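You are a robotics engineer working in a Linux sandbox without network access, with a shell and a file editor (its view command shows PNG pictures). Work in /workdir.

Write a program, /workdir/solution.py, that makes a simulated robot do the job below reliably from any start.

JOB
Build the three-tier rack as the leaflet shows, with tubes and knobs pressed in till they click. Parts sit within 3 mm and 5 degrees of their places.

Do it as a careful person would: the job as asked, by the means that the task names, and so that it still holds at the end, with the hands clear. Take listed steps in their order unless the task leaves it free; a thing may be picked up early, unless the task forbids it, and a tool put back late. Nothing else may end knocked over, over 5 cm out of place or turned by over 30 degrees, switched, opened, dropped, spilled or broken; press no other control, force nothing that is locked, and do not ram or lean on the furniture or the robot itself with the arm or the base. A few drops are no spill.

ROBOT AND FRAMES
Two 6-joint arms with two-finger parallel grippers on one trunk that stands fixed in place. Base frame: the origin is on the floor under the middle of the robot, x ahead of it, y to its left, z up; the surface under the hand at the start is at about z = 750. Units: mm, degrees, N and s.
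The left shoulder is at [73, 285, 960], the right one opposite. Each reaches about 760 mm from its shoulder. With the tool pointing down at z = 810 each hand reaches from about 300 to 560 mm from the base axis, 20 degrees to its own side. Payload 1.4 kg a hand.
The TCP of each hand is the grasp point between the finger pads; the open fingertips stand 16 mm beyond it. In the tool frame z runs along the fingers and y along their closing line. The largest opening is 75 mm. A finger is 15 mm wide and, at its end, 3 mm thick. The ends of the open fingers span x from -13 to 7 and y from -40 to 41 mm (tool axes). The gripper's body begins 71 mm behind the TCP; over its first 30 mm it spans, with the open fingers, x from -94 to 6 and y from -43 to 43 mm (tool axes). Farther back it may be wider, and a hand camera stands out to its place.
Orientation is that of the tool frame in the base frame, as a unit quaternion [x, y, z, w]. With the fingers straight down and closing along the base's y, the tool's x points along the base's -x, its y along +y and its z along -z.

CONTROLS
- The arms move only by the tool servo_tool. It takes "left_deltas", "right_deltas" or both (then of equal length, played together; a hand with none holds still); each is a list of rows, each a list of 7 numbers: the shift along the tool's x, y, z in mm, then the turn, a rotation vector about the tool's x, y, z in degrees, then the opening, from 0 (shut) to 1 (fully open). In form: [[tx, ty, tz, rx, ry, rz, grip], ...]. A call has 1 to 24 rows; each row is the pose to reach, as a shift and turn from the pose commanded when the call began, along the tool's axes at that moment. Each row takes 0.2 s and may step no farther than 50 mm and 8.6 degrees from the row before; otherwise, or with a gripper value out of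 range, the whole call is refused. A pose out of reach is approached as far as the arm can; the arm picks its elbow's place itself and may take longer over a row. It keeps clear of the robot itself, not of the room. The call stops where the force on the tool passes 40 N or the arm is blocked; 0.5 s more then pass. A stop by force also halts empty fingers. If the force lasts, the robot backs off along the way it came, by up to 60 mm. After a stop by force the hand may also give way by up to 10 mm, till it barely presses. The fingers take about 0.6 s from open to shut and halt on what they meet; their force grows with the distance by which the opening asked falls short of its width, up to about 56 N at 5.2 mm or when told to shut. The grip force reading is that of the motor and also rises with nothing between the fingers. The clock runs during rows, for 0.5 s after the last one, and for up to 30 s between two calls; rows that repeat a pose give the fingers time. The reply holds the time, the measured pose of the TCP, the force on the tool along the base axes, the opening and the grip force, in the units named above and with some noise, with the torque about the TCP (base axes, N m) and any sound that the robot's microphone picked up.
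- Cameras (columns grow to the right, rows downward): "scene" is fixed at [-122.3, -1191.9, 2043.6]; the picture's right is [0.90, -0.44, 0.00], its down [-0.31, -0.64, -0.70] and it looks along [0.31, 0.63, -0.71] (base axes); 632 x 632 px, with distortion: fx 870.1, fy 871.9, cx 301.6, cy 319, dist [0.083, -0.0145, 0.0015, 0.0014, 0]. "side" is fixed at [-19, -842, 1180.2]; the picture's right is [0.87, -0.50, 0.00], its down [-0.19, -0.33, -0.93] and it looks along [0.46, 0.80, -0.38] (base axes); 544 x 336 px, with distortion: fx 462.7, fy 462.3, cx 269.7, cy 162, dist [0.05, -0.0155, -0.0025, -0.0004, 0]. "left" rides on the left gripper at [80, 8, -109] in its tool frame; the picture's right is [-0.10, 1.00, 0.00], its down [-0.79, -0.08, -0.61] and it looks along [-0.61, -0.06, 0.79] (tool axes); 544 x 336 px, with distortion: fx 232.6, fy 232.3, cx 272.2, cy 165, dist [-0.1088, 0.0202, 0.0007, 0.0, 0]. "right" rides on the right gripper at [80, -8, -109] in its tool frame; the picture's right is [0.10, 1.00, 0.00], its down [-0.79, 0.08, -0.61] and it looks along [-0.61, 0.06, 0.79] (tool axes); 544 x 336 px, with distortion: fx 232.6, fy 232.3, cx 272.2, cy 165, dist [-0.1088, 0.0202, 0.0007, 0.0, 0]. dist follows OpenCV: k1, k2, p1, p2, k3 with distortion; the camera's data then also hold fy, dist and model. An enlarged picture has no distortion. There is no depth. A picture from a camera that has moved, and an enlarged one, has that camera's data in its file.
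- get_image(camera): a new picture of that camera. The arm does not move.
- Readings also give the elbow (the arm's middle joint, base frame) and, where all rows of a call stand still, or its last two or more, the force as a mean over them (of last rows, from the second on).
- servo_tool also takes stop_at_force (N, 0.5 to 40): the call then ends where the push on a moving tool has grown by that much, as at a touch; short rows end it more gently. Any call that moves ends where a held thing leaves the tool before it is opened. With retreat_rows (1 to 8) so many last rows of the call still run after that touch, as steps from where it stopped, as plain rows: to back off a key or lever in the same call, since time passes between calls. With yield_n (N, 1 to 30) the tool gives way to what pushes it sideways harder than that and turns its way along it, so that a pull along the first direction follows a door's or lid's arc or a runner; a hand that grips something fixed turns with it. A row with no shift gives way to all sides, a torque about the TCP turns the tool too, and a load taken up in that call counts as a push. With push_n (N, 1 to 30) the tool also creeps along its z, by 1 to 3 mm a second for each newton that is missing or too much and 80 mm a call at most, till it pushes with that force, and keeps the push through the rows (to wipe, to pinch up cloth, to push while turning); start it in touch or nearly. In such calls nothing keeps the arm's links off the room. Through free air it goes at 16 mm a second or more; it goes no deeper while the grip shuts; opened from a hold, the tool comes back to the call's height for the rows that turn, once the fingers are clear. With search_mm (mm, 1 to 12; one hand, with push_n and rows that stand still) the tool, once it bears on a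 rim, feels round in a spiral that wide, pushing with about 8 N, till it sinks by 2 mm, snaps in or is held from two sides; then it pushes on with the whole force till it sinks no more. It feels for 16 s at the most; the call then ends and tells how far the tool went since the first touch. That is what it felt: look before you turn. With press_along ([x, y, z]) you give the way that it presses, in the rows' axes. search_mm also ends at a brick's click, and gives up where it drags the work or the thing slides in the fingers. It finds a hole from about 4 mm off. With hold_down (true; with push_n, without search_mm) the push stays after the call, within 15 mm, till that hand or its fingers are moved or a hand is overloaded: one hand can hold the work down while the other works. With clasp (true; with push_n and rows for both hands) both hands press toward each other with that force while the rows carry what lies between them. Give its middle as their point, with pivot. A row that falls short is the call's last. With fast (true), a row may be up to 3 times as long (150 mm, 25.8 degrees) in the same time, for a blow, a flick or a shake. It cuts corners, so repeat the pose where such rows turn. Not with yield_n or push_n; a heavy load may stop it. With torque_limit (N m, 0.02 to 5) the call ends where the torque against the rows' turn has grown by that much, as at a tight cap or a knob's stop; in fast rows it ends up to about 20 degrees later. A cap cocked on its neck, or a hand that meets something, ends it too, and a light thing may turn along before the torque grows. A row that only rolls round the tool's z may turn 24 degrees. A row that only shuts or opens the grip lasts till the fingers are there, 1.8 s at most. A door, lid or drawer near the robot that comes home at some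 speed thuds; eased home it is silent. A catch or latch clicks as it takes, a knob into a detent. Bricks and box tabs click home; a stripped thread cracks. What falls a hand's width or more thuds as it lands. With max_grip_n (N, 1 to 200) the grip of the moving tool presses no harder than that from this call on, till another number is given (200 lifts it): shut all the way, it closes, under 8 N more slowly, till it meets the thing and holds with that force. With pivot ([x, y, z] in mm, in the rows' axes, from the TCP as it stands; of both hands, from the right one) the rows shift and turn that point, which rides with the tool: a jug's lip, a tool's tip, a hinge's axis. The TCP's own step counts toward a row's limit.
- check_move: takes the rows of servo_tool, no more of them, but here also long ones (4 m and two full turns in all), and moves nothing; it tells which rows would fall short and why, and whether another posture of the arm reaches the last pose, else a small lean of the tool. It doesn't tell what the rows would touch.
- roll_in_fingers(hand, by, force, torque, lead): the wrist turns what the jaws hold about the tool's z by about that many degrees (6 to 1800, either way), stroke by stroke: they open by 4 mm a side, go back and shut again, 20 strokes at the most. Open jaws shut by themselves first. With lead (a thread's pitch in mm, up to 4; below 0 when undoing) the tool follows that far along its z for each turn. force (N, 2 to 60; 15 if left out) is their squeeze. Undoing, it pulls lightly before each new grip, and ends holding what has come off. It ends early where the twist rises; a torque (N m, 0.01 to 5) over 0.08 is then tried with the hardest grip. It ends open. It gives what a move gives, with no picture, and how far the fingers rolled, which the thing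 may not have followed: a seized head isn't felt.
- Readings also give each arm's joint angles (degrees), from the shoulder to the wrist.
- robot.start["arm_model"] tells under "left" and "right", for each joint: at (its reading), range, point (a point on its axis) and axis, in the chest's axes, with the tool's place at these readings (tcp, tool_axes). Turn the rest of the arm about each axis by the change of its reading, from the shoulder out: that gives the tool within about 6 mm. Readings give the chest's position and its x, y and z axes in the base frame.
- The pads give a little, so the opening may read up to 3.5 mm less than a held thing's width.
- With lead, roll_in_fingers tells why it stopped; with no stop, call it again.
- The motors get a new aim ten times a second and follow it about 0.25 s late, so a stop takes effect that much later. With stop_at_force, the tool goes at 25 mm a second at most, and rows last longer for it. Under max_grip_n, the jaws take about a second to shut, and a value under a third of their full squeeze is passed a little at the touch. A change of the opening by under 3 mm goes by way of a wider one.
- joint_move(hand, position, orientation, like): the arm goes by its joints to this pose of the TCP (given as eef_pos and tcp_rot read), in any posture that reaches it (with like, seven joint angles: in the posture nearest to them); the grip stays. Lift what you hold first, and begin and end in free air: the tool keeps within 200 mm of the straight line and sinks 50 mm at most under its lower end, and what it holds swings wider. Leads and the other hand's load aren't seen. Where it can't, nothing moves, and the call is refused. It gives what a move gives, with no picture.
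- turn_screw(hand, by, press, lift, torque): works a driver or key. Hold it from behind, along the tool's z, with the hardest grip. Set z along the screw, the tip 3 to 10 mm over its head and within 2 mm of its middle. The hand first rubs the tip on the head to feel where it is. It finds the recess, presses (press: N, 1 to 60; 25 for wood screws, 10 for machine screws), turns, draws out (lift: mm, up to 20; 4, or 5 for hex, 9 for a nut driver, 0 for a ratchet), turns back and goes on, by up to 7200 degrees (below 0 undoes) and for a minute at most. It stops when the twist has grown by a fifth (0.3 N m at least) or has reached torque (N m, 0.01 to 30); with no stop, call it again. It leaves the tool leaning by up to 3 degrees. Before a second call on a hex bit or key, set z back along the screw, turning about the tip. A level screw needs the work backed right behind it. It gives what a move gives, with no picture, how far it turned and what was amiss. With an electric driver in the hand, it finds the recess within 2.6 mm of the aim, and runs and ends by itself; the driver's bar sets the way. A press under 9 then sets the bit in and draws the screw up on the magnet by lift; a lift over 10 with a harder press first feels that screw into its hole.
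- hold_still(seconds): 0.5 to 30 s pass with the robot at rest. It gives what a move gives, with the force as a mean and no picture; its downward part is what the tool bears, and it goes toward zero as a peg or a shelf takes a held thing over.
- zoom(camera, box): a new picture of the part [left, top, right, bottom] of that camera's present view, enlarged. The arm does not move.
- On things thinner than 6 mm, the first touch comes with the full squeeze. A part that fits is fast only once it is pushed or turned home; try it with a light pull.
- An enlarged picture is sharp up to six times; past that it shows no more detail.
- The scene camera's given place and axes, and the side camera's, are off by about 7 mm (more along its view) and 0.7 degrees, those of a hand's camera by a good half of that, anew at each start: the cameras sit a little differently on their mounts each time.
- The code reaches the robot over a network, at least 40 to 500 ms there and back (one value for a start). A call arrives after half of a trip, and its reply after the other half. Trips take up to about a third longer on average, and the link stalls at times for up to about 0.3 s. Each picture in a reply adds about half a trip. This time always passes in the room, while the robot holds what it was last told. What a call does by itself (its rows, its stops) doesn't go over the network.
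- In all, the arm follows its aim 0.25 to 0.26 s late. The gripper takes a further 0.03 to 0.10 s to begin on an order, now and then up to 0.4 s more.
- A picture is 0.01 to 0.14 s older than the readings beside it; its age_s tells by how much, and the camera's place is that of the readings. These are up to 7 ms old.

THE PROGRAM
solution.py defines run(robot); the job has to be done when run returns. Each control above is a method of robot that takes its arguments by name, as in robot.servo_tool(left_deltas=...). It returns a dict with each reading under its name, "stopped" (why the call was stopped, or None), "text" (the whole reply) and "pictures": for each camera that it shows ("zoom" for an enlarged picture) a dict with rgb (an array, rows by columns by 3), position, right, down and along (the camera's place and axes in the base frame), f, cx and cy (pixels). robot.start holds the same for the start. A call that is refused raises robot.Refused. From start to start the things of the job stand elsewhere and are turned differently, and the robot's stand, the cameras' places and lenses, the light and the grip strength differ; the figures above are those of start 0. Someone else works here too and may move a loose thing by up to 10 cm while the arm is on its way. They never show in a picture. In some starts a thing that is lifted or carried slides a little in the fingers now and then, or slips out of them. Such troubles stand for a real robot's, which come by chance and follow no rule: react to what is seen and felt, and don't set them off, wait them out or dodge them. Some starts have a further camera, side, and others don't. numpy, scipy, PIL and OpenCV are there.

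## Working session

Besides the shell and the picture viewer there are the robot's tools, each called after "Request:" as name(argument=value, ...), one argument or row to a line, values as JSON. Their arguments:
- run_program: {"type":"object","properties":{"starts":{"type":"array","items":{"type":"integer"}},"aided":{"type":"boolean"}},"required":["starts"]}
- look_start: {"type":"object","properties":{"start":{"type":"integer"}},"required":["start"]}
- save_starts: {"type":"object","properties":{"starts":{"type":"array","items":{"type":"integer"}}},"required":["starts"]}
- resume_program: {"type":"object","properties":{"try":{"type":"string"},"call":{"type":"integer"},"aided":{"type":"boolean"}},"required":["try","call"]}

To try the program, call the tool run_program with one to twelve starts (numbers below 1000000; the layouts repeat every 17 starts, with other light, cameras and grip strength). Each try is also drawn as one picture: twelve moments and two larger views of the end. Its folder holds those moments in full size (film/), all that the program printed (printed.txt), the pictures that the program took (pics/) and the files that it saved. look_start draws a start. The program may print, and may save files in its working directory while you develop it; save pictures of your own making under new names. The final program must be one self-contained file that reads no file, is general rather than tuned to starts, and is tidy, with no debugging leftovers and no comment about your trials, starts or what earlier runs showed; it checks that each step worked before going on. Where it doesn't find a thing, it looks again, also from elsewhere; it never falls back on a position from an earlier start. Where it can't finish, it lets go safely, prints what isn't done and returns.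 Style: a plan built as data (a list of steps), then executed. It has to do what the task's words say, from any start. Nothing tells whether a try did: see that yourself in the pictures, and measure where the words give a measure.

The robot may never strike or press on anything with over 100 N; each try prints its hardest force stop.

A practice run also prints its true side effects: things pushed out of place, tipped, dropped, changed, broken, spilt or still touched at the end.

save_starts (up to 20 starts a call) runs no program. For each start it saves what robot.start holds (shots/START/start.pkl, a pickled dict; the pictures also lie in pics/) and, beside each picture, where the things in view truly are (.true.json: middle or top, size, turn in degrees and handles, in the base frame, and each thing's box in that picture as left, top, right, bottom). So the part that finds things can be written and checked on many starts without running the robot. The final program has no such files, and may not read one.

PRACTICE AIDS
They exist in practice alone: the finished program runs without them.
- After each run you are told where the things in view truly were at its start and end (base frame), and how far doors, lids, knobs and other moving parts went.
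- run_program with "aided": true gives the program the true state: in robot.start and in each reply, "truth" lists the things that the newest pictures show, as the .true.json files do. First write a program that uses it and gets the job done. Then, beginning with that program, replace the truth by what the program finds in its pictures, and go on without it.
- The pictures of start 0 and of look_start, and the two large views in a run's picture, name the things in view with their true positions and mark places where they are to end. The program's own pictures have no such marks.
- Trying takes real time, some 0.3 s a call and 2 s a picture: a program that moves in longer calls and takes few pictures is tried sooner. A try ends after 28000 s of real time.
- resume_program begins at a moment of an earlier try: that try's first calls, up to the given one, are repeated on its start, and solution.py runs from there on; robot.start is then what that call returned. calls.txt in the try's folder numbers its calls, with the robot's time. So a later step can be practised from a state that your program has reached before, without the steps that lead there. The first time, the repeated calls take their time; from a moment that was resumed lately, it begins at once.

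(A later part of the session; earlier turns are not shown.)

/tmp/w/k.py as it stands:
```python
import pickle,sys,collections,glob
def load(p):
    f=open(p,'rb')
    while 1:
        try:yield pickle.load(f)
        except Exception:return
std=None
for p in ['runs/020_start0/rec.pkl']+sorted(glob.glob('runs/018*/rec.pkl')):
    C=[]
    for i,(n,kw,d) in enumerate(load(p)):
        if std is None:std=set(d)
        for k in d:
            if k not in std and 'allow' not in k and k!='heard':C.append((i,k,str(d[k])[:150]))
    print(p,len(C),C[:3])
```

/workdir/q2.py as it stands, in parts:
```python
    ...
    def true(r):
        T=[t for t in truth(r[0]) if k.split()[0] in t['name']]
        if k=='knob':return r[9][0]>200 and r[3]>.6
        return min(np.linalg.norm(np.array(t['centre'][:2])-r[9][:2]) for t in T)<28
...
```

```bash
cd /workdir; sed -i "s/k!='heard'/k not in('heard','taken')/; s/print(p,len(C),C\[:3\])/print(p,len(C),collections.Counter(c[1][:40] for c in C),[(c[0],c[2][:110]) for c in C if 'reach' in c[1]][:4])/" /tmp/w/k.py; python3 /tmp/w/k.py
```

```text
runs/020_start0/rec.pkl 1 Counter({'right hand out of reach, approached as f': 1}) [(7, "row 6 (row 6: the arm would meet the robot's body; short by 16.0 mm and 0.0 degrees)")]
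runs/018_start18/rec.pkl 384 Counter({'left_mean force': 61, 'right_mean force': 61, '1.23 times; it has an f, cx and cy of it': 15, '1.98 times; it has an f, cx and cy of it': 8, '1.31 times; it has an f, cx and cy of it': 6, '1.13 times; it has an f, cx and cy of it': 6, '2.02 times; it has an f, cx and cy of it': 5, '1.18 times; it has an f, cx and cy of it': 5, '1.52 times; it has an f, cx and cy of it': 5, '1.19 times; it has an f, cx and cy of it': 5, 'right hand out of reach, approached as f': 5, '1.97 times; it has an f, cx and cy of it': 4, '1.72 times; it has an f, cx and cy of it': 4, '1.85 times; it has an f, cx and cy of it': 4, '1.83 times; it has an f, cx and cy of it': 4, '1.32 times; it has an f, cx and cy of it': 4, '1.22 times; it has an f, cx and cy of it': 4, '1.86 times; it has an f, cx and cy of it': 4, '1.24 times; it has an f, cx and cy of it': 4, '1.88 times; it has an f, cx and cy of it': 4, '1.25 times; it has an f, cx and cy of it': 4, '1.51 times; it has an f, cx and cy of it': 4, '2.70 times; it has an f, cx and cy of it': 4, '2.01 times; it has an f, cx and cy of it': 4, '4.45 times; it has an f, cx and cy of it': 4, '1.95 times; it has an f, cx and cy of it': 3, '1.90 times; it has an f, cx and cy of it': 3, '1.87 times; it has an f, cx and cy of it': 3, '1.82 times; it has an f, cx and cy of it': 3, '1.77 times; it has an f, cx and cy of it': 3, '1.76 times; it has an f, cx and cy of it': 3, '1.38 times; it has an f, cx and cy of it': 3, '1.50 times; it has an f, cx and cy of it': 3, '1.37 times; it has an f, cx and cy of it': 3, '1.78 times; it has an f, cx and cy of it': 3, '1.20 times; it has an f, cx and cy of it': 3, '2.10 times; it has an f, cx and cy of it': 2, '1.70 times; it has an f, cx and cy of it': 2, '5.26 times; it has an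 f, cx and cy of it': 2, '4.70 times; it has an f, cx and cy of it': 2, '2.47 times; it has an f, cx and cy of it': 2, '2.31 times; it has an f, cx and cy of it': 2, '2.13 times; it has an f, cx and cy of it': 2, '1.61 times; it has an f, cx and cy of it': 2, '1.65 times; it has an f, cx and cy of it': 2, '2.36 times; it has an f, cx and cy of it': 2, '1.99 times; it has an f, cx and cy of it': 2, '1.84 times; it has an f, cx and cy of it': 2, '1.53 times; it has an f, cx and cy of it': 2, '1.74 times; it has an f, cx and cy of it': 2, '1.91 times; it has an f, cx and cy of it': 2, '1.34 times; it has an f, cx and cy of it': 2, '1.36 times; it has an f, cx and cy of it': 2, '1.28 times; it has an f, cx and cy of it': 2, '1.47 times; it has an f, cx and cy of it': 2, '5.35 times; it has an f, cx and cy of it': 2, '3.47 times; it has an f, cx and cy of it': 2, '2.11 times; it has an f, cx and cy of it': 1, '2.28 times; it has an f, cx and cy of it': 1, '1.71 times; it has an f, cx and cy of it': 1, '2.14 times; it has an f, cx and cy of it': 1, '2.55 times; it has an f, cx and cy of it': 1, '2.59 times; it has an f, cx and cy of it': 1, '3.15 times; it has an f, cx and cy of it': 1, '3.02 times; it has an f, cx and cy of it': 1, '2.67 times; it has an f, cx and cy of it': 1, '2.73 times; it has an f, cx and cy of it': 1, '2.60 times; it has an f, cx and cy of it': 1, '4.26 times; it has an f, cx and cy of it': 1, '4.32 times; it has an f, cx and cy of it': 1, '4.41 times; it has an f, cx and cy of it': 1, '4.38 times; it has an f, cx and cy of it': 1, '5.32 times; it has an f, cx and cy of it': 1, '4.81 times; it has an f, cx and cy of it': 1, '4.63 times; it has an f, cx and cy of it': 1, '3.84 times; it has an f, cx and cy of it': 1, '3.62 times; it has an f, cx and cy of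 it': 1, '3.67 times; it has an f, cx and cy of it': 1, '3.94 times; it has an f, cx and cy of it': 1, '5.19 times; it has an f, cx and cy of it': 1, '3.40 times; it has an f, cx and cy of it': 1, '3.54 times; it has an f, cx and cy of it': 1, '5.30 times; it has an f, cx and cy of it': 1, '3.58 times; it has an f, cx and cy of it': 1, '1.49 times; it has an f, cx and cy of it': 1, '2.32 times; it has an f, cx and cy of it': 1, '1.60 times; it has an f, cx and cy of it': 1, '2.48 times; it has an f, cx and cy of it': 1, '2.33 times; it has an f, cx and cy of it': 1, '1.75 times; it has an f, cx and cy of it': 1, '1.79 times; it has an f, cx and cy of it': 1, '2.52 times; it has an f, cx and cy of it': 1, '2.51 times; it has an f, cx and cy of it': 1, '2.49 times; it has an f, cx and cy of it': 1, '2.46 times; it has an f, cx and cy of it': 1, '2.07 times; it has an f, cx and cy of it': 1, '2.24 times; it has an f, cx and cy of it': 1, '2.23 times; it has an f, cx and cy of it': 1, '1.89 times; it has an f, cx and cy of it': 1, '2.06 times; it has an f, cx and cy of it': 1, '2.54 times; it has an f, cx and cy of it': 1, '1.26 times; it has an f, cx and cy of it': 1, '1.64 times; it has an f, cx and cy of it': 1, '1.29 times; it has an f, cx and cy of it': 1, '1.68 times; it has an f, cx and cy of it': 1, '1.21 times; it has an f, cx and cy of it': 1, '2.21 times; it has an f, cx and cy of it': 1, '2.19 times; it has an f, cx and cy of it': 1, '1.27 times; it has an f, cx and cy of it': 1, '2.40 times; it has an f, cx and cy of it': 1, '1.69 times; it has an f, cx and cy of it': 1, '1.40 times; it has an f, cx and cy of it': 1, '1.96 times; it has an f, cx and cy of it': 1, '1.30 times; it has an f, cx and cy of it': 1, '2.34 times; it has an f, cx and cy of it': 1, '1.41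 times; it has an f, cx and cy of it': 1, '1.58 times; it has an f, cx and cy of it': 1, '1.46 times; it has an f, cx and cy of it': 1, '1.57 times; it has an f, cx and cy of it': 1, '1.54 times; it has an f, cx and cy of it': 1, '1.73 times; it has an f, cx and cy of it': 1, '1.67 times; it has an f, cx and cy of it': 1, '2.15 times; it has an f, cx and cy of it': 1, '1.80 times; it has an f, cx and cy of it': 1, '4.74 times; it has an f, cx and cy of it': 1, '5.25 times; it has an f, cx and cy of it': 1, '3.22 times; it has an f, cx and cy of it': 1, '3.51 times; it has an f, cx and cy of it': 1}) [(618, "row 4 (row 4: the arm would meet the robot's body; short by 8.0 mm and 0.0 degrees)"), (619, "row 1 (row 1: the arm would meet the robot's body; short by 34.0 mm and 0.0 degrees)"), (620, "row 1 (row 1: the arm would meet the robot's body; short by 31.0 mm and 0.0 degrees)"), (621, "row 1 (row 1: the arm would meet the robot's body; short by 28.0 mm and 0.0 degrees)")]
runs/018_start19/rec.pkl 535 Counter({'left_mean force': 75, 'right_mean force': 75, '1.19 times; it has an f, cx and cy of it': 12, '1.29 times; it has an f, cx and cy of it': 11, '1.21 times; it has an f, cx and cy of it': 11, '1.18 times; it has an f, cx and cy of it': 10, '1.20 times; it has an f, cx and cy of it': 9, '2.00 times; it has an f, cx and cy of it': 7, '1.36 times; it has an f, cx and cy of it': 7, '1.94 times; it has an f, cx and cy of it': 6, '1.66 times; it has an f, cx and cy of it': 6, '1.89 times; it has an f, cx and cy of it': 5, '1.80 times; it has an f, cx and cy of it': 5, '1.87 times; it has an f, cx and cy of it': 5, '1.82 times; it has an f, cx and cy of it': 5, '1.85 times; it has an f, cx and cy of it': 5, '1.97 times; it has an f, cx and cy of it': 4, '1.88 times; it has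 an f, cx and cy of it': 4, '1.81 times; it has an f, cx and cy of it': 4, '2.74 times; it has an f, cx and cy of it': 4, '2.18 times; it has an f, cx and cy of it': 4, '1.48 times; it has an f, cx and cy of it': 4, '1.32 times; it has an f, cx and cy of it': 4, '1.28 times; it has an f, cx and cy of it': 4, '1.91 times; it has an f, cx and cy of it': 4, '1.45 times; it has an f, cx and cy of it': 4, '1.96 times; it has an f, cx and cy of it': 3, '2.13 times; it has an f, cx and cy of it': 3, '2.01 times; it has an f, cx and cy of it': 3, '3.44 times; it has an f, cx and cy of it': 3, '2.94 times; it has an f, cx and cy of it': 3, '3.19 times; it has an f, cx and cy of it': 3, '2.34 times; it has an f, cx and cy of it': 3, '2.36 times; it has an f, cx and cy of it': 3, '1.57 times; it has an f, cx and cy of it': 3, '1.73 times; it has an f, cx and cy of it': 3, '1.22 times; it has an f, cx and cy of it': 3, '1.74 times; it has an f, cx and cy of it': 3, '1.83 times; it has an f, cx and cy of it': 3, '2.79 times; it has an f, cx and cy of it': 3, '1.84 times; it has an f, cx and cy of it': 3, '1.67 times; it has an f, cx and cy of it': 3, '3.56 times; it has an f, cx and cy of it': 3, '1.68 times; it has an f, cx and cy of it': 3, '2.48 times; it has an f, cx and cy of it': 3, '2.46 times; it has an f, cx and cy of it': 3, '1.27 times; it has an f, cx and cy of it': 3, '2.38 times; it has an f, cx and cy of it': 3, '2.29 times; it has an f, cx and cy of it': 3, '1.72 times; it has an f, cx and cy of it': 2, '2.10 times; it has an f, cx and cy of it': 2, '1.99 times; it has an f, cx and cy of it': 2, '2.76 times; it has an f, cx and cy of it': 2, '5.15 times; it has an f, cx and cy of it': 2, '4.55 times; it has an f, cx and cy of it': 2, '2.35 times; it has an f, cx and cy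 of it': 2, '2.15 times; it has an f, cx and cy of it': 2, '1.75 times; it has an f, cx and cy of it': 2, '1.31 times; it has an f, cx and cy of it': 2, '2.14 times; it has an f, cx and cy of it': 2, '1.64 times; it has an f, cx and cy of it': 2, '1.47 times; it has an f, cx and cy of it': 2, '1.52 times; it has an f, cx and cy of it': 2, '1.78 times; it has an f, cx and cy of it': 2, '1.26 times; it has an f, cx and cy of it': 2, '1.43 times; it has an f, cx and cy of it': 2, '2.81 times; it has an f, cx and cy of it': 2, '1.63 times; it has an f, cx and cy of it': 2, '1.44 times; it has an f, cx and cy of it': 2, '1.33 times; it has an f, cx and cy of it': 2, '1.30 times; it has an f, cx and cy of it': 2, '2.87 times; it has an f, cx and cy of it': 2, '1.40 times; it has an f, cx and cy of it': 2, '1.71 times; it has an f, cx and cy of it': 2, '1.76 times; it has an f, cx and cy of it': 2, '1.55 times; it has an f, cx and cy of it': 2, '1.56 times; it has an f, cx and cy of it': 2, '1.53 times; it has an f, cx and cy of it': 2, '1.70 times; it has an f, cx and cy of it': 2, '3.26 times; it has an f, cx and cy of it': 2, '3.77 times; it has an f, cx and cy of it': 2, '1.60 times; it has an f, cx and cy of it': 2, '3.30 times; it has an f, cx and cy of it': 2, '3.68 times; it has an f, cx and cy of it': 2, '1.93 times; it has an f, cx and cy of it': 2, '1.92 times; it has an f, cx and cy of it': 2, '1.95 times; it has an f, cx and cy of it': 2, '1.86 times; it has an f, cx and cy of it': 2, '2.47 times; it has an f, cx and cy of it': 1, '2.32 times; it has an f, cx and cy of it': 1, '2.12 times; it has an f, cx and cy of it': 1, '2.06 times; it has an f, cx and cy of it': 1, '2.08 times; it has an f, cx and cy of it': 1, '2.70 times; it has an f, cx and cy of it': 1, '4.24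 times; it has an f, cx and cy of it': 1, '4.26 times; it has an f, cx and cy of it': 1, '4.36 times; it has an f, cx and cy of it': 1, '4.34 times; it has an f, cx and cy of it': 1, '4.30 times; it has an f, cx and cy of it': 1, '4.47 times; it has an f, cx and cy of it': 1, '5.28 times; it has an f, cx and cy of it': 1, '4.82 times; it has an f, cx and cy of it': 1, '5.34 times; it has an f, cx and cy of it': 1, '5.10 times; it has an f, cx and cy of it': 1, '4.65 times; it has an f, cx and cy of it': 1, '5.08 times; it has an f, cx and cy of it': 1, '4.74 times; it has an f, cx and cy of it': 1, '5.22 times; it has an f, cx and cy of it': 1, '5.14 times; it has an f, cx and cy of it': 1, '4.86 times; it has an f, cx and cy of it': 1, '3.57 times; it has an f, cx and cy of it': 1, '3.28 times; it has an f, cx and cy of it': 1, '3.53 times; it has an f, cx and cy of it': 1, '5.37 times; it has an f, cx and cy of it': 1, '2.22 times; it has an f, cx and cy of it': 1, '4.95 times; it has an f, cx and cy of it': 1, '1.17 times; it has an f, cx and cy of it': 1, '1.58 times; it has an f, cx and cy of it': 1, '1.90 times; it has an f, cx and cy of it': 1, '2.16 times; it has an f, cx and cy of it': 1, '2.07 times; it has an f, cx and cy of it': 1, '1.46 times; it has an f, cx and cy of it': 1, '2.31 times; it has an f, cx and cy of it': 1, '1.50 times; it has an f, cx and cy of it': 1, '1.69 times; it has an f, cx and cy of it': 1, '1.25 times; it has an f, cx and cy of it': 1, '1.24 times; it has an f, cx and cy of it': 1, '2.85 times; it has an f, cx and cy of it': 1, '1.62 times; it has an f, cx and cy of it': 1, '2.05 times; it has an f, cx and cy of it': 1, '1.65 times; it has an f, cx and cy of it': 1, '1.77 times; it has an f, cx and cy of it': 1, '2.23 times; it has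 an f, cx and cy of it': 1, '2.59 times; it has an f, cx and cy of it': 1, '2.88 times; it has an f, cx and cy of it': 1, '3.04 times; it has an f, cx and cy of it': 1, '2.82 times; it has an f, cx and cy of it': 1, '3.16 times; it has an f, cx and cy of it': 1, '1.41 times; it has an f, cx and cy of it': 1, '2.61 times; it has an f, cx and cy of it': 1, '2.75 times; it has an f, cx and cy of it': 1, '1.42 times; it has an f, cx and cy of it': 1, '1.49 times; it has an f, cx and cy of it': 1, '1.54 times; it has an f, cx and cy of it': 1, '1.23 times; it has an f, cx and cy of it': 1, '1.51 times; it has an f, cx and cy of it': 1, '1.39 times; it has an f, cx and cy of it': 1, '2.51 times; it has an f, cx and cy of it': 1, '2.89 times; it has an f, cx and cy of it': 1, '2.91 times; it has an f, cx and cy of it': 1, '2.66 times; it has an f, cx and cy of it': 1, '2.50 times; it has an f, cx and cy of it': 1, '2.86 times; it has an f, cx and cy of it': 1, '3.23 times; it has an f, cx and cy of it': 1, '3.60 times; it has an f, cx and cy of it': 1, '2.33 times; it has an f, cx and cy of it': 1, '2.40 times; it has an f, cx and cy of it': 1, '2.20 times; it has an f, cx and cy of it': 1, '3.86 times; it has an f, cx and cy of it': 1, '2.49 times; it has an f, cx and cy of it': 1, '2.99 times; it has an f, cx and cy of it': 1, '3.72 times; it has an f, cx and cy of it': 1, '3.96 times; it has an f, cx and cy of it': 1, '2.26 times; it has an f, cx and cy of it': 1, '3.01 times; it has an f, cx and cy of it': 1, '2.73 times; it has an f, cx and cy of it': 1, '2.71 times; it has an f, cx and cy of it': 1, '3.22 times; it has an f, cx and cy of it': 1, '3.59 times; it has an f, cx and cy of it': 1, '2.44 times; it has an f, cx and cy of it': 1, '3.12 times; it has an f, cx and cy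 of it': 1, '3.66 times; it has an f, cx and cy of it': 1, '3.79 times; it has an f, cx and cy of it': 1, '3.74 times; it has an f, cx and cy of it': 1, '2.21 times; it has an f, cx and cy of it': 1, '2.09 times; it has an f, cx and cy of it': 1, '2.62 times; it has an f, cx and cy of it': 1, '3.17 times; it has an f, cx and cy of it': 1, '3.11 times; it has an f, cx and cy of it': 1, '3.08 times; it has an f, cx and cy of it': 1, '3.63 times; it has an f, cx and cy of it': 1, '2.11 times; it has an f, cx and cy of it': 1}) []
< truncated lines 4-10 >
...s an f, cx and cy of it': 2, '0.95 times; it has an f, cx and cy of it': 2, '1.95 times; it has an f, cx and cy of it': 2, '1.79 times; it has an f, cx and cy of it': 2, '2.21 times; it has an f, cx and cy of it': 2, '1.67 times; it has an f, cx and cy of it': 2, '1.48 times; it has an f, cx and cy of it': 2, '1.88 times; it has an f, cx and cy of it': 2, '1.62 times; it has an f, cx and cy of it': 2, '2.70 times; it has an f, cx and cy of it': 2, '1.37 times; it has an f, cx and cy of it': 2, '1.13 times; it has an f, cx and cy of it': 2, '3.11 times; it has an f, cx and cy of it': 2, '1.91 times; it has an f, cx and cy of it': 2, '1.70 times; it has an f, cx and cy of it': 2, '1.38 times; it has an f, cx and cy of it': 2, '2.79 times; it has an f, cx and cy of it': 2, '2.55 times; it has an f, cx and cy of it': 2, '3.40 times; it has an f, cx and cy of it': 2, '3.49 times; it has an f, cx and cy of it': 2, '2.02 times; it has an f, cx and cy of it': 2, '3.04 times; it has an f, cx and cy of it': 2, '2.17 times; it has an f, cx and cy of it': 2, '2.43 times; it has an f, cx and cy of it': 1, '2.40 times; it has an f, cx and cy of it': 1, '2.37 times; it has an f, cx and cy of it': 1, '3.71 times; it has an f, cx and cy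 of it': 1, '3.63 times; it has an f, cx and cy of it': 1, '3.65 times; it has an f, cx and cy of it': 1, '3.34 times; it has an f, cx and cy of it': 1, '2.85 times; it has an f, cx and cy of it': 1, '2.68 times; it has an f, cx and cy of it': 1, '2.84 times; it has an f, cx and cy of it': 1, '4.29 times; it has an f, cx and cy of it': 1, '4.25 times; it has an f, cx and cy of it': 1, '4.34 times; it has an f, cx and cy of it': 1, '4.41 times; it has an f, cx and cy of it': 1, '5.24 times; it has an f, cx and cy of it': 1, '5.30 times; it has an f, cx and cy of it': 1, '4.32 times; it has an f, cx and cy of it': 1, '4.44 times; it has an f, cx and cy of it': 1, '4.37 times; it has an f, cx and cy of it': 1, '4.70 times; it has an f, cx and cy of it': 1, '4.79 times; it has an f, cx and cy of it': 1, '5.03 times; it has an f, cx and cy of it': 1, '5.09 times; it has an f, cx and cy of it': 1, '3.47 times; it has an f, cx and cy of it': 1, '4.04 times; it has an f, cx and cy of it': 1, '3.54 times; it has an f, cx and cy of it': 1, '3.74 times; it has an f, cx and cy of it': 1, '2.47 times; it has an f, cx and cy of it': 1, '2.63 times; it has an f, cx and cy of it': 1, '1.09 times; it has an f, cx and cy of it': 1, '1.17 times; it has an f, cx and cy of it': 1, '1.31 times; it has an f, cx and cy of it': 1, '2.03 times; it has an f, cx and cy of it': 1, '1.26 times; it has an f, cx and cy of it': 1, '1.65 times; it has an f, cx and cy of it': 1, '1.57 times; it has an f, cx and cy of it': 1, '1.18 times; it has an f, cx and cy of it': 1, '1.45 times; it has an f, cx and cy of it': 1, '2.30 times; it has an f, cx and cy of it': 1, '1.92 times; it has an f, cx and cy of it': 1, '2.07 times; it has an f, cx and cy of it': 1, '1.35 times; it has an f, cx and cy of it': 1, '2.12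 times; it has an f, cx and cy of it': 1, '1.50 times; it has an f, cx and cy of it': 1, '1.25 times; it has an f, cx and cy of it': 1, '1.49 times; it has an f, cx and cy of it': 1, '1.73 times; it has an f, cx and cy of it': 1, '1.28 times; it has an f, cx and cy of it': 1, '1.32 times; it has an f, cx and cy of it': 1, '1.89 times; it has an f, cx and cy of it': 1, '1.51 times; it has an f, cx and cy of it': 1, '1.27 times; it has an f, cx and cy of it': 1, '1.76 times; it has an f, cx and cy of it': 1, '1.10 times; it has an f, cx and cy of it': 1, '1.55 times; it has an f, cx and cy of it': 1, '1.97 times; it has an f, cx and cy of it': 1, '2.38 times; it has an f, cx and cy of it': 1, '2.64 times; it has an f, cx and cy of it': 1, '2.94 times; it has an f, cx and cy of it': 1, '3.38 times; it has an f, cx and cy of it': 1, '3.41 times; it has an f, cx and cy of it': 1, '1.61 times; it has an f, cx and cy of it': 1, '2.95 times; it has an f, cx and cy of it': 1, '3.24 times; it has an f, cx and cy of it': 1, '2.22 times; it has an f, cx and cy of it': 1, '3.42 times; it has an f, cx and cy of it': 1, '2.98 times; it has an f, cx and cy of it': 1, '3.51 times; it has an f, cx and cy of it': 1, '3.85 times; it has an f, cx and cy of it': 1, '3.99 times; it has an f, cx and cy of it': 1, '2.29 times; it has an f, cx and cy of it': 1, '2.41 times; it has an f, cx and cy of it': 1, '3.02 times; it has an f, cx and cy of it': 1, '3.53 times; it has an f, cx and cy of it': 1, '3.83 times; it has an f, cx and cy of it': 1, '4.08 times; it has an f, cx and cy of it': 1, '2.69 times; it has an f, cx and cy of it': 1, '3.23 times; it has an f, cx and cy of it': 1, '3.13 times; it has an f, cx and cy of it': 1, '3.69 times; it has an f, cx and cy of it': 1, '1.98 times; it has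 an f, cx and cy of it': 1, '1.54 times; it has an f, cx and cy of it': 1, '3.58 times; it has an f, cx and cy of it': 1, '1.96 times; it has an f, cx and cy of it': 1, '2.04 times; it has an f, cx and cy of it': 1, '2.14 times; it has an f, cx and cy of it': 1, '1.94 times; it has an f, cx and cy of it': 1, '2.18 times; it has an f, cx and cy of it': 1, '2.16 times; it has an f, cx and cy of it': 1}) []
runs/018_start33/rec.pkl 537 Counter({'left_mean force': 67, 'right_mean force': 67, '0.95 times; it has an f, cx and cy of it': 10, '1.32 times; it has an f, cx and cy of it': 9, '1.71 times; it has an f, cx and cy of it': 8, '1.25 times; it has an f, cx and cy of it': 8, '1.86 times; it has an f, cx and cy of it': 7, '1.70 times; it has an f, cx and cy of it': 6, '1.83 times; it has an f, cx and cy of it': 6, '1.93 times; it has an f, cx and cy of it': 6, '1.84 times; it has an f, cx and cy of it': 6, '1.82 times; it has an f, cx and cy of it': 6, '1.23 times; it has an f, cx and cy of it': 6, '1.49 times; it has an f, cx and cy of it': 6, '1.43 times; it has an f, cx and cy of it': 6, '1.89 times; it has an f, cx and cy of it': 5, '1.42 times; it has an f, cx and cy of it': 5, '1.13 times; it has an f, cx and cy of it': 5, '1.74 times; it has an f, cx and cy of it': 5, '5.33 times; it has an f, cx and cy of it': 4, '1.64 times; it has an f, cx and cy of it': 4, '1.21 times; it has an f, cx and cy of it': 4, '1.75 times; it has an f, cx and cy of it': 4, '1.48 times; it has an f, cx and cy of it': 4, '1.69 times; it has an f, cx and cy of it': 4, '1.37 times; it has an f, cx and cy of it': 4, '1.66 times; it has an f, cx and cy of it': 4, '2.40 times; it has an f, cx and cy of it': 4, '2.41 times; it has an f, cx and cy of it': 4, '2.34 times; it has an f, cx and cy of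 it': 3, '4.93 times; it has an f, cx and cy of it': 3, '4.22 times; it has an f, cx and cy of it': 3, '5.29 times; it has an f, cx and cy of it': 3, '1.67 times; it has an f, cx and cy of it': 3, '1.85 times; it has an f, cx and cy of it': 3, '1.73 times; it has an f, cx and cy of it': 3, '1.24 times; it has an f, cx and cy of it': 3, '1.78 times; it has an f, cx and cy of it': 3, '3.42 times; it has an f, cx and cy of it': 3, '1.63 times; it has an f, cx and cy of it': 3, '3.60 times; it has an f, cx and cy of it': 3, '2.10 times; it has an f, cx and cy of it': 2, '1.95 times; it has an f, cx and cy of it': 2, '1.97 times; it has an f, cx and cy of it': 2, '2.13 times; it has an f, cx and cy of it': 2, '2.65 times; it has an f, cx and cy of it': 2, '4.30 times; it has an f, cx and cy of it': 2, '4.86 times; it has an f, cx and cy of it': 2, '4.35 times; it has an f, cx and cy of it': 2, '4.95 times; it has an f, cx and cy of it': 2, '4.77 times; it has an f, cx and cy of it': 2, '2.32 times; it has an f, cx and cy of it': 2, '2.87 times; it has an f, cx and cy of it': 2, '4.13 times; it has an f, cx and cy of it': 2, '4.18 times; it has an f, cx and cy of it': 2, '5.07 times; it has an f, cx and cy of it': 2, '4.89 times; it has an f, cx and cy of it': 2, '4.49 times; it has an f, cx and cy of it': 2, '4.44 times; it has an f, cx and cy of it': 2, '4.32 times; it has an f, cx and cy of it': 2, '5.30 times; it has an f, cx and cy of it': 2, '4.54 times; it has an f, cx and cy of it': 2, '5.34 times; it has an f, cx and cy of it': 2, '5.03 times; it has an f, cx and cy of it': 2, '4.81 times; it has an f, cx and cy of it': 2, '4.82 times; it has an f, cx and cy of it': 2, '2.24 times; it has an f, cx and cy of it': 2, '1.65 times; it has an f, cx and cy of it': 2, '1.30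 times; it has an f, cx and cy of it': 2, '1.87 times; it has an f, cx and cy of it': 2, '2.20 times; it has an f, cx and cy of it': 2, '1.31 times; it has an f, cx and cy of it': 2, '1.51 times; it has an f, cx and cy of it': 2, '1.20 times; it has an f, cx and cy of it': 2, '2.44 times; it has an f, cx and cy of it': 2, '1.22 times; it has an f, cx and cy of it': 2, '2.59 times; it has an f, cx and cy of it': 2, '1.12 times; it has an f, cx and cy of it': 2, '3.05 times; it has an f, cx and cy of it': 2, '3.07 times; it has an f, cx and cy of it': 2, '1.33 times; it has an f, cx and cy of it': 2, '2.15 times; it has an f, cx and cy of it': 2, '1.68 times; it has an f, cx and cy of it': 2, '1.80 times; it has an f, cx and cy of it': 2, '1.47 times; it has an f, cx and cy of it': 2, '1.72 times; it has an f, cx and cy of it': 2, '1.26 times; it has an f, cx and cy of it': 2, '1.99 times; it has an f, cx and cy of it': 2, '1.39 times; it has an f, cx and cy of it': 2, '2.47 times; it has an f, cx and cy of it': 2, '1.61 times; it has an f, cx and cy of it': 2, '3.38 times; it has an f, cx and cy of it': 2, '2.55 times; it has an f, cx and cy of it': 2, '3.50 times; it has an f, cx and cy of it': 2, '3.22 times; it has an f, cx and cy of it': 1, '2.29 times; it has an f, cx and cy of it': 1, '2.19 times; it has an f, cx and cy of it': 1, '3.26 times; it has an f, cx and cy of it': 1, '3.93 times; it has an f, cx and cy of it': 1, '3.51 times; it has an f, cx and cy of it': 1, '3.20 times; it has an f, cx and cy of it': 1, '2.83 times; it has an f, cx and cy of it': 1, '2.79 times; it has an f, cx and cy of it': 1, '4.19 times; it has an f, cx and cy of it': 1, '4.29 times; it has an f, cx and cy of it': 1, '4.36 times; it has an f, cx and cy of it': 1, '4.34 times; it has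 an f, cx and cy of it': 1, '4.39 times; it has an f, cx and cy of it': 1, '4.33 times; it has an f, cx and cy of it': 1, '5.21 times; it has an f, cx and cy of it': 1, '4.73 times; it has an f, cx and cy of it': 1, '4.99 times; it has an f, cx and cy of it': 1, '5.09 times; it has an f, cx and cy of it': 1, '2.71 times; it has an f, cx and cy of it': 1, '3.96 times; it has an f, cx and cy of it': 1, '3.52 times; it has an f, cx and cy of it': 1, '3.78 times; it has an f, cx and cy of it': 1, '5.15 times; it has an f, cx and cy of it': 1, '5.38 times; it has an f, cx and cy of it': 1, '4.64 times; it has an f, cx and cy of it': 1, '4.51 times; it has an f, cx and cy of it': 1, '5.26 times; it has an f, cx and cy of it': 1, '2.31 times; it has an f, cx and cy of it': 1, '4.70 times; it has an f, cx and cy of it': 1, '4.71 times; it has an f, cx and cy of it': 1, '4.42 times; it has an f, cx and cy of it': 1, '5.22 times; it has an f, cx and cy of it': 1, '5.31 times; it has an f, cx and cy of it': 1, '2.08 times; it has an f, cx and cy of it': 1, '5.25 times; it has an f, cx and cy of it': 1, '4.41 times; it has an f, cx and cy of it': 1, '4.56 times; it has an f, cx and cy of it': 1, '4.59 times; it has an f, cx and cy of it': 1, '4.65 times; it has an f, cx and cy of it': 1, '4.97 times; it has an f, cx and cy of it': 1, '4.61 times; it has an f, cx and cy of it': 1, '5.23 times; it has an f, cx and cy of it': 1, '4.66 times; it has an f, cx and cy of it': 1, '5.37 times; it has an f, cx and cy of it': 1, '5.00 times; it has an f, cx and cy of it': 1, '4.80 times; it has an f, cx and cy of it': 1, '5.16 times; it has an f, cx and cy of it': 1, '4.92 times; it has an f, cx and cy of it': 1, '4.08 times; it has an f, cx and cy of it': 1, '1.17 times; it has an f, cx and cy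 of it': 1, '1.16 times; it has an f, cx and cy of it': 1, '2.09 times; it has an f, cx and cy of it': 1, '1.81 times; it has an f, cx and cy of it': 1, '2.00 times; it has an f, cx and cy of it': 1, '1.50 times; it has an f, cx and cy of it': 1, '1.96 times; it has an f, cx and cy of it': 1, '1.44 times; it has an f, cx and cy of it': 1, '1.55 times; it has an f, cx and cy of it': 1, '1.91 times; it has an f, cx and cy of it': 1, '1.45 times; it has an f, cx and cy of it': 1, '2.12 times; it has an f, cx and cy of it': 1, '2.37 times; it has an f, cx and cy of it': 1, '2.50 times; it has an f, cx and cy of it': 1, '1.40 times; it has an f, cx and cy of it': 1, '2.81 times; it has an f, cx and cy of it': 1, '3.11 times; it has an f, cx and cy of it': 1, '3.10 times; it has an f, cx and cy of it': 1, '1.35 times; it has an f, cx and cy of it': 1, '1.27 times; it has an f, cx and cy of it': 1, '1.90 times; it has an f, cx and cy of it': 1, '1.94 times; it has an f, cx and cy of it': 1, '1.59 times; it has an f, cx and cy of it': 1, '1.29 times; it has an f, cx and cy of it': 1, '1.18 times; it has an f, cx and cy of it': 1, '1.53 times; it has an f, cx and cy of it': 1, '1.38 times; it has an f, cx and cy of it': 1, '2.69 times; it has an f, cx and cy of it': 1, '2.67 times; it has an f, cx and cy of it': 1, '2.97 times; it has an f, cx and cy of it': 1, '1.92 times; it has an f, cx and cy of it': 1, '1.62 times; it has an f, cx and cy of it': 1, '3.69 times; it has an f, cx and cy of it': 1, '3.92 times; it has an f, cx and cy of it': 1, '2.42 times; it has an f, cx and cy of it': 1, '3.01 times; it has an f, cx and cy of it': 1, '3.67 times; it has an f, cx and cy of it': 1, '3.63 times; it has an f, cx and cy of it': 1, '3.89 times; it has an f, cx and cy of it': 1, '4.21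 times; it has an f, cx and cy of it': 1, '2.53 times; it has an f, cx and cy of it': 1, '2.39 times; it has an f, cx and cy of it': 1, '2.35 times; it has an f, cx and cy of it': 1, '2.93 times; it has an f, cx and cy of it': 1, '3.46 times; it has an f, cx and cy of it': 1, '3.74 times; it has an f, cx and cy of it': 1, '4.03 times; it has an f, cx and cy of it': 1, '2.88 times; it has an f, cx and cy of it': 1, '2.57 times; it has an f, cx and cy of it': 1, '2.56 times; it has an f, cx and cy of it': 1, '3.65 times; it has an f, cx and cy of it': 1, '3.91 times; it has an f, cx and cy of it': 1, '2.18 times; it has an f, cx and cy of it': 1, '1.76 times; it has an f, cx and cy of it': 1, '1.58 times; it has an f, cx and cy of it': 1, '3.00 times; it has an f, cx and cy of it': 1, '2.95 times; it has an f, cx and cy of it': 1, '3.39 times; it has an f, cx and cy of it': 1, '3.54 times; it has an f, cx and cy of it': 1, '1.41 times; it has an f, cx and cy of it': 1, '1.52 times; it has an f, cx and cy of it': 1}) []
```

```bash
cd /workdir; cat > /tmp/w/k.py <<'E'
import pickle,sys,collections,glob,re
def load(p):
    f=open(p,'rb')
    while 1:
        try:yield pickle.load(f)
        except Exception:return
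if __name__=='__main__':
  K=collections.Counter()
  for p in sorted(glob.glob('runs/01[78]*/rec.pkl')):
    C=[]
    for i,(n,kw,d) in enumerate(load(p)):
        for k in d:
            if 'times;' not in k:K[k[:50]]+=1
            if 'reach' in k:
                nrows=len(next((v for v in kw.values() if isinstance(v,list)),[]))
                m=re.findall(r'row (\d+): ([^;]*); short by ([\d.]+) mm and ([\d.]+)',d[k])
                C.append(f'{i}{k[0]}:'+(f'{m[0][0]}/{nrows} {m[0][1][-12:]} {m[0][2]}' if m else d[k][:80]))
    if C:print(p[5:16],len(C),C[:5])
  print([k for k,v in K.items() if v<3000][:20])
E
python3 /tmp/w/k.py | cut -c1-400
```

```text
018_start18 5 ["618r:4/8 robot's body 8.0", "619r:1/2 robot's body 34.0", "620r:1/2 robot's body 31.0", "621r:1/2 robot's body 28.0", '653r:6/9 he shoulder) 21.0']
018_start21 6 ["714r:6/8 robot's body 13.0", "715r:1/2 robot's body 20.0", "716r:1/2 robot's body 20.0", "717r:1/2 robot's body 19.0", "729r:1/2 robot's body 28.0"]
018_start25 4 ["221r:7/8 robot's body 6.0", "222r:1/2 robot's body 12.0", "223r:1/2 robot's body 12.0", "224r:1/2 robot's body 12.0"]
018_start31 4 ["203r:7/8 robot's body 5.0", "204r:1/2 robot's body 19.0", "205r:1/2 robot's body 18.0", "206r:1/2 robot's body 18.0"]
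['arm_model', 'taken', "left joints allow a turn about the tool's z of", 'left_mean force', 'right_mean force', 'heard', 'right hand out of reach, approached as far as the ', 'stops so far', 'stopped in row 4 (right hand)', 'the right forearm leant on something, up to 16 N', 'stopped in row 9 (right hand)', 'the right forearm leant on something, up to 6 N', 'stopped in row 3 (right hand)', 'stoppe
```

```bash
cd /workdir; cat > /tmp/w/k2.py <<'E'
from k import *
for p in sorted(glob.glob('/workdir/runs/'+sys.argv[1]+'*/rec.pkl')):
    C=[(i,k[:60]) for i,(n,kw,d) in enumerate(load(p)) for k in d if 'leant' in k or 'stopped in' in k or 'reach' in k]
    if C:print(p[14:25],len(C),[c for c in C if 'reach' not in c[1]][:6])
E
cd /tmp/w; python3 k2.py '01[78]' | cut -c1-500; cd /workdir; grep -v "fit[0-9]" runs/018_start18/log.txt | sed -n '/STEP 0/,/STEP 5/p' | cut -c1-190 | grep -v travel | head -70
```

```text
018_start18 5 []
018_start21 16 [(747, 'stopped in row 4 (right hand)'), (750, 'the right forearm leant on something, up to 16 N'), (750, 'stopped in row 9 (right hand)'), (753, 'the right forearm leant on something, up to 6 N'), (753, 'stopped in row 4 (right hand)'), (756, 'stopped in row 3 (right hand)')]
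018_start23 1 [(210, 'stopped in row 2 (left hand)')]
018_start25 4 []
018_start31 4 []
[87 128s] ======== STEP 0 clear_site cup 2
[87 128s] PICK cup at [ 224.4   59.8  765.6] right cost 8.5 pick [ 220.7   37.1  784.4] hd 158 lean 37 place [ 361.4  215.2  792.4] hd 60 lean 37 TABLE
[90 148s] grip right 20 19.8 miss [ 1.4  1.3  1.   0.4 -0.3  0. ]
[94 153s] grip right 0 2.0 miss [ 0.2  0.9  2.   0.1 -0.1 -0.1]
[97 157s] picked True open 2.0 inhand [ 0.7  2.5 -3.2  0.4  0.1  0. ]
[106 173s] grip right 12 11.9 miss [ 0.3 -0.3 -0.8 -0.1  0.  -0.1]
[108 176s] ======== STEP 1 clear_site knob 2
[108 176s] ======== STEP 2 found_rack green tray 0
[108 176s] PICK green tray at [ 437.1  111.   773. ] left cost 1.0 pick [ 451.3  170.2  783.5] hd 15 lean 21 place [ 412.   121.8  783.5] hd -30 lean 21 TABLE
[111 186s] grip left 24 24.7 miss [-1.2  1.   0.7  0.   0.3 -0. ]
[115 190s] grip left 0 2.7 miss [-0.2  0.4  0.7 -0.3  0.2 -0. ]
[118 194s] picked True open 2.7 inhand [ 0.6  0.7 -0.1  0.3 -0.2 -0.2]
[125 206s] grip left 24 23.4 miss [-0.5 -0.7 -0.4 -0.1  0.  -0.1]
[127 209s] ======== STEP 3 lay_ready cup 2
[127 209s] PICK cup at [ 302.5  615.3  773.2] left cost 11.4 pick [ 321.5  630.4  792.1] hd 103 lean 32 place [ 574.6   43.2  792.9] hd -60 lean 31 TABLE
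[130 223s] grip left 20 19.4 miss [ 1.1  1.6  1.1  0.5 -0.3  0.1]
[137 233s] grip left 0 1.9 miss [-1.8 -4.6 -5.7 -1.4  0.3 -0.1]
[140 237s] picked True open 1.9 inhand [ 2.6 -1.1  3.3 -0.2 17.6  2.2]
[149 256s] grip left 12 12.0 miss [ 0.2  0.5 -1.3  0.2 -0.   0.1]
[151 259s] PICK cup at [ 592.2   61.3  777. ] left cost 11.2 pick [ 581.9   39.1  795.8] hd -51 lean 31 place [ 574.6   43.2  792.9] hd -60 lean 31 TABLE
[153 267s] grip left 20 19.6 miss [ 0.2 -1.3  0.3 -0.3 -0.2 -0.1]
[160 277s] picked False open 19.6 inhand 
[160 277s] PICK cup at [ 589.3   50.5  776.7] left cost 11.2 pick [ 585.8   26.7  795.1] hd -33 lean 37 place [ 574.3   43.8  792.4] hd -60 lean 37 TABLE
[162 284s] grip left 20 19.6 miss [-0.4 -0.6  3.4 -0.4 -0.3  0.3]
[169 292s] grip left 0 1.9 miss [ 1.8 -0.4  4.  -0.3 -0.4 -0.4]
[172 296s] picked True open 1.9 inhand [ 6.3 -0.5 -4.7 -0.  -0.8 -0.2]
[179 308s] grip left 12 12.2 miss [ 0.1  0.6 -1.1 -0.   0.   0.1]
[181 310s] ======== STEP 4 lay_ready knob 2
[181 310s] PICK knob at [ 377.4 -260.1  774.2] right cost 2.7 pick [ 375.3 -261.8  792.7] hd 40 lean 21 place [228.6  -2.5 785. ] hd 60 lean 21 TABLE
[183 345s] grip right 36 36.1 miss [ 1.  -0.8  1.6  0.  -0.3 -0.3]
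[188 351s] grip right 0 16.5 miss [-0.8  0.5  0.6 -0.1  0.2 -0. ]
[191 354s] picked True open 16.5 inhand [ 1.6  1.  -0.2 -0.3  0.2 -0. ]
[200 369s] grip right 36 36.5 miss [ 0.1 -0.4 -0.2  0.   0.1 -0.1]
[202 372s] ======== STEP 5 fill_seat divider 0
```

```bash
cd /workdir; awk -F'[][ ]' '$2>=87 && $2<=172' runs/018_start18/log.txt | grep -v "travel\|grip" | cut -c1-130 | head -70; cat mont.py | head -20
```

```text
[87 128s] part green tray [ 437.1  111.   773. ] yaw 15.1 tilt 0.1 bottom 749.9
[87 128s] part cup [ 224.4   59.8  765.6] yaw 68.8 tilt 0.9 bottom 741.4
[87 128s] part divider [ 292.9 -147.6  780.2] yaw 91.6 tilt 0.5 bottom 756.8
[87 128s] part divider [291.1 -77.9 779.1] yaw 91.6 tilt 0.4 bottom 755.7
[87 128s] part divider [ 294.9 -217.2  780.8] yaw 91.6 tilt 0.6 bottom 757.6
[87 128s] part tube [ 455.7 -226.4  807.3] yaw -0.1 tilt 1.0 bottom 757.3
[87 128s] part tube [ 453.9 -170.4  806.9] yaw -0.2 tilt 0.6 bottom 756.8
[87 128s] part tube [ 511.1 -168.1  803.9] yaw -0.1 tilt 1.2 bottom 753.8
[87 128s] part tube [ 513.9 -224.1  803.4] yaw 0.3 tilt 1.5 bottom 753.3
[87 128s] part knob [ 606.1 -163.1  760.9] yaw -0.2 tilt 0.8 bottom 745.3
[87 128s] part knob [ 377.4 -260.1  774.2] yaw -0.1 tilt 0.3 bottom 758.7
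[87 128s] part knob [ 286.8 -103.7  773. ] yaw -0.0 tilt 0.1 bottom 757.5
[87 128s] part tube [ 459.4 -110.9  805.6] yaw -0.1 tilt 0.7 bottom 755.5
[87 128s] part tube [ 513.5 -109.8  806.6] yaw -0.1 tilt 0.7 bottom 756.6
[87 128s] part tube [457.1 -58.  808.5] yaw -0.0 tilt 0.2 bottom 758.5
[87 128s] part tube [513.2 -56.5 806.6] yaw 0.0 tilt 0.5 bottom 756.5
[87 128s] part knob [ 525.4    0.7  764.7] yaw -0.2 tilt 1.0 bottom 749.1
[87 128s] part pink tray [ 569.2  470.   773.1] yaw 175.0 tilt 4.1 bottom 747.1
[87 128s] part cream tray [ 313.8  365.8  777.4] yaw 132.1 tilt 1.0 bottom 756.9
[87 128s] part cup [ 302.5  615.3  773.2] yaw -76.9 tilt 1.3 bottom 748.7
[87 128s] missing {}
[87 128s] site [ 360.   90.  796.] 150.0
[87 128s] ======== STEP 0 clear_site cup 2
[87 128s] PICK cup at [ 224.4   59.8  765.6] right cost 8.5 pick [ 220.7   37.1  784.4] hd 158 lean 37 place [ 361.4  215.2  792.4
[91 148s]   fit132 r0 0.04s s3.0 cup 0.80[0.81/216] [ 221.6   56.7  747.5] col 0.93
[93 151s]   fit133 r0 0.05s s0.6 cup 0.83[0.85/202] [ 222.8   56.   747.8] col 0.86
[97 157s]   fit134 r0 0.03s s1.3 cup 0.86[0.88/173] [ 224.    53.6  812.1] col 0.87
[97 157s] picked True open 2.0 inhand [ 0.7  2.5 -3.2  0.4  0.1  0. ]
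[99 162s]   fit135 r0 0.05s s0.7 cup 0.78[0.79/172] [ 380.7  211.8  816.1] col 0.95
[108 176s]   fit136 r0 0.07s s0.9 cup 0.77[0.78/214] [ 387.3  215.1  751.6] col 0.97
[108 176s] ======== STEP 1 clear_site knob 2
[108 176s] ======== STEP 2 found_rack green tray 0
[108 176s] PICK green tray at [ 437.1  111.   773. ] left cost 1.0 pick [ 451.3  170.2  783.5] hd 15 lean 21 place [ 412.   121.8 
[112 186s]   fit137 r0 0.06s s1.0 green 0.78[0.79/327] [ 436.8  110.5  795.8] col 0.93
[114 188s]   fit138 r0 0.10s s0.6 green 0.77[0.78/301] [ 436.4  110.2  796.3] col 0.88
[118 194s]   fit139 r0 0.07s s1.2 green 0.83[0.84/247] [ 434.3  110.4  856.2] col 0.85
[118 194s] picked True open 2.7 inhand [ 0.6  0.7 -0.1  0.3 -0.2 -0.2]
[120 198s]   fit140 r0 0.06s s0.6 green 0.73[0.74/247] [ 360.8   89.   860.6] col 0.80
[127 209s]   fit141 r0 0.09s s0.5 green 0.79[0.80/318] [ 359.8   91.9  797.2] col 0.88
[127 209s] ======== STEP 3 lay_ready cup 2
[127 209s] PICK cup at [ 302.5  615.3  773.2] left cost 11.4 pick [ 321.5  630.4  792.1] hd 103 lean 32 place [ 574.6   43.2  792.
[131 223s]   fit142 r0 0.04s s1.6 cup 0.73[0.74/227] [ 299.1  618.4  751.6] col 0.88
[136 230s]   fit143 r0 0.09s s0.8 cup 0.29[0.29/223] [ 298.7  620.4  751.3] col 0.85
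[136 230s]   fit144 r1 0.09s s1.8 cup 0.33[0.34/224] [ 298.6  620.2  754.7] col 0.93
[136 230s]   fit145 r0 0.11s s2.6 cup 0.34[0.35/214] [ 298.1  619.3  756.6] col 0.93
[136 230s]   fit146 r0 0.13s s2.8 cup 0.33[0.34/207] [ 297.4  617.4  756.1] col 0.91
[136 230s]   fit147 r0 0.10s s2.0 cup 0.33[0.34/226] [ 298.5  621.5  754.8] col 0.93
[136 230s]   fit148 r1 0.12s s2.7 cup 0.42[0.43/213] [ 296.9  622.9  754.7] col 0.93
[136 230s]   fit149 r0 0.14s s2.3 cup 0.25[0.26/214] [ 297.9  616.1  753.4] col 0.81
[136 230s]   fit150 r0 0.08s s1.6 cup 0.36[0.36/219] [ 295.3  626.2  753.4] col 0.93
[136 230s]   fit151 r2 0.10s s1.4 cup 0.31[0.32/221] [ 298.3  621.2  755.9] col 0.93
[136 230s]   fit152 r0 0.14s s3.1 cup 0.34[0.34/219] [ 293.4  626.2  754.2] col 0.93
[136 230s]   fit153 r0 0.12s s1.5 cup 0.32[0.33/216] [ 294.9  622.8  754.7] col 0.90
[140 237s]   fit154 r0 0.08s s2.7 cup 0.40[0.41/212] [ 300.4  600.7  797.4] col 0.85
[140 237s]   fit155 r1 0.07s s2.5 cup 0.40[0.40/212] [ 300.5  600.5  797.5] col 0.85
[140 237s]   fit156 r0 0.08s s1.5 cup 0.43[0.44/212] [ 300.6  599.8  797.8] col 0.84
[140 237s]   fit157 r0 0.08s s2.8 cup 0.64[0.66/184] [ 302.3  594.7  803.3] col 0.92
[140 237s]   fit158 r0 0.08s s1.0 cup 0.41[0.42/212] [ 300.6  601.   797.3] col 0.86
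[140 237s]   fit159 r1 0.09s s1.5 cup 0.41[0.41/212] [ 300.5  600.3  797.6] col 0.85
[140 237s]   fit160 r0 0.07s s1.8 cup 0.64[0.66/185] [ 302.3  594.8  803.3] col 0.92
[140 237s] picked True open 1.9 inhand [ 2.6 -1.1  3.3 -0.2 17.6  2.2]
[143 246s]   fit161 r0 0.05s s1.8 cup 0.61[0.63/179] [ 582.8   60.2  808.6] col 0.96
[143 246s]   fit162 r1 0.06s s1.6 cup 0.65[0.67/179] [ 582.9   60.2  808.6] col 0.96
[143 246s]   fit163 r0 0.05s s0.6 cup 0.64[0.65/183] [ 581.7   61.   808.8] col 0.96
[151 259s]   fit164 r0 0.05s s1.9 cup 0.74[0.76/197] [ 595.    58.3  753.1] col 0.92
[151 259s] PICK cup at [ 592.2   61.3  777. ] left cost 11.2 pick [ 581.9   39.1  795.8] hd -51 lean 31 place [ 574.6   43.2  792.
[154 267s]   fit165 r0 0.04s s1.3 cup 0.75[0.77/225] [ 594.7   55.8  752.2] col 0.92
[159 273s]   fit166 r0 0.09s s1.9 cup 0.26[0.27/216] [ 590.9   53.5  753. ] col 0.92
[159 273s]   fit167 r1 0.06s s3.9 cup 0.37[0.37/212] [ 590.7   51.1  753.3] col 0.92
[159 273s]   fit168 r0 0.09s s4.3 cup 0.75[0.76/220] [ 592.6   48.3  752.8] col 0.91
import sys,cv2,numpy as np,glob,os
# usage: mont.py out cols width files...
out,cols,w=sys.argv[1],int(sys.argv[2]),int(sys.argv[3]);ims=[]
for f in sys.argv[4:]:
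    im=cv2.imread(f);im=cv2.resize(im,(w,round(im.shape[0]*w/im.shape[1])),interpolation=cv2.INTER_AREA)
    g=float(os.environ.get('G',1))
    if g!=1: im=(255*(im/255.)**g).astype(np.uint8)
    cv2.putText(im,os.path.basename(f)[:-4],(4,14),0,.45,(0,255,255),1);ims.append(im)
rows=[]
for i in range(0,len(ims),cols):
    r=ims[i:i+cols];H=max(a.shape[0] for a in r)
    r=[np.pad(a,((0,H-a.shape[0]),(0,0),(0,0))) for a in r];r+=[r[0]*0]*(cols-len(r));rows.append(np.hstack(r))
cv2.imwrite(out,np.vstack(rows))
```

```bash
cd /workdir/runs/018_start18; python3 ../../mont.py /tmp/w/o.png 3 500 f132.jpg f133.jpg f142.jpg f143.jpg f160.jpg f165.jpg f166.jpg f168.jpg f164.jpg; cd /workdir; grep -h -o '"name": "hanging cup"[^}]*' shots/1/pics/000_scene.true.json | cut -c1-150 | head; python3 -c "
import json
for t in json.load(open('shots/1/pics/000_scene.true.json'))['things']:
    if 'cup' in t['name']:print(t['centre'],t['yaw'])"
```

```text
"name": "hanging cup", "centre": [319.0, 601.0, 774.0], "size": [48.0, 46.0, 48.0], "yaw": -78.0, "tilt": 0, "foot_top_z": [750.0, 798.0], "box": [388
"name": "hanging cup", "centre": [232.0, 54.0, 774.0], "size": [48.0, 46.0, 48.0], "yaw": 67.0, "tilt": 0, "foot_top_z": [750.0, 798.0], "box": [172, 
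[319.0, 601.0, 774.0] -78.0
[232.0, 54.0, 774.0] 67.0
```

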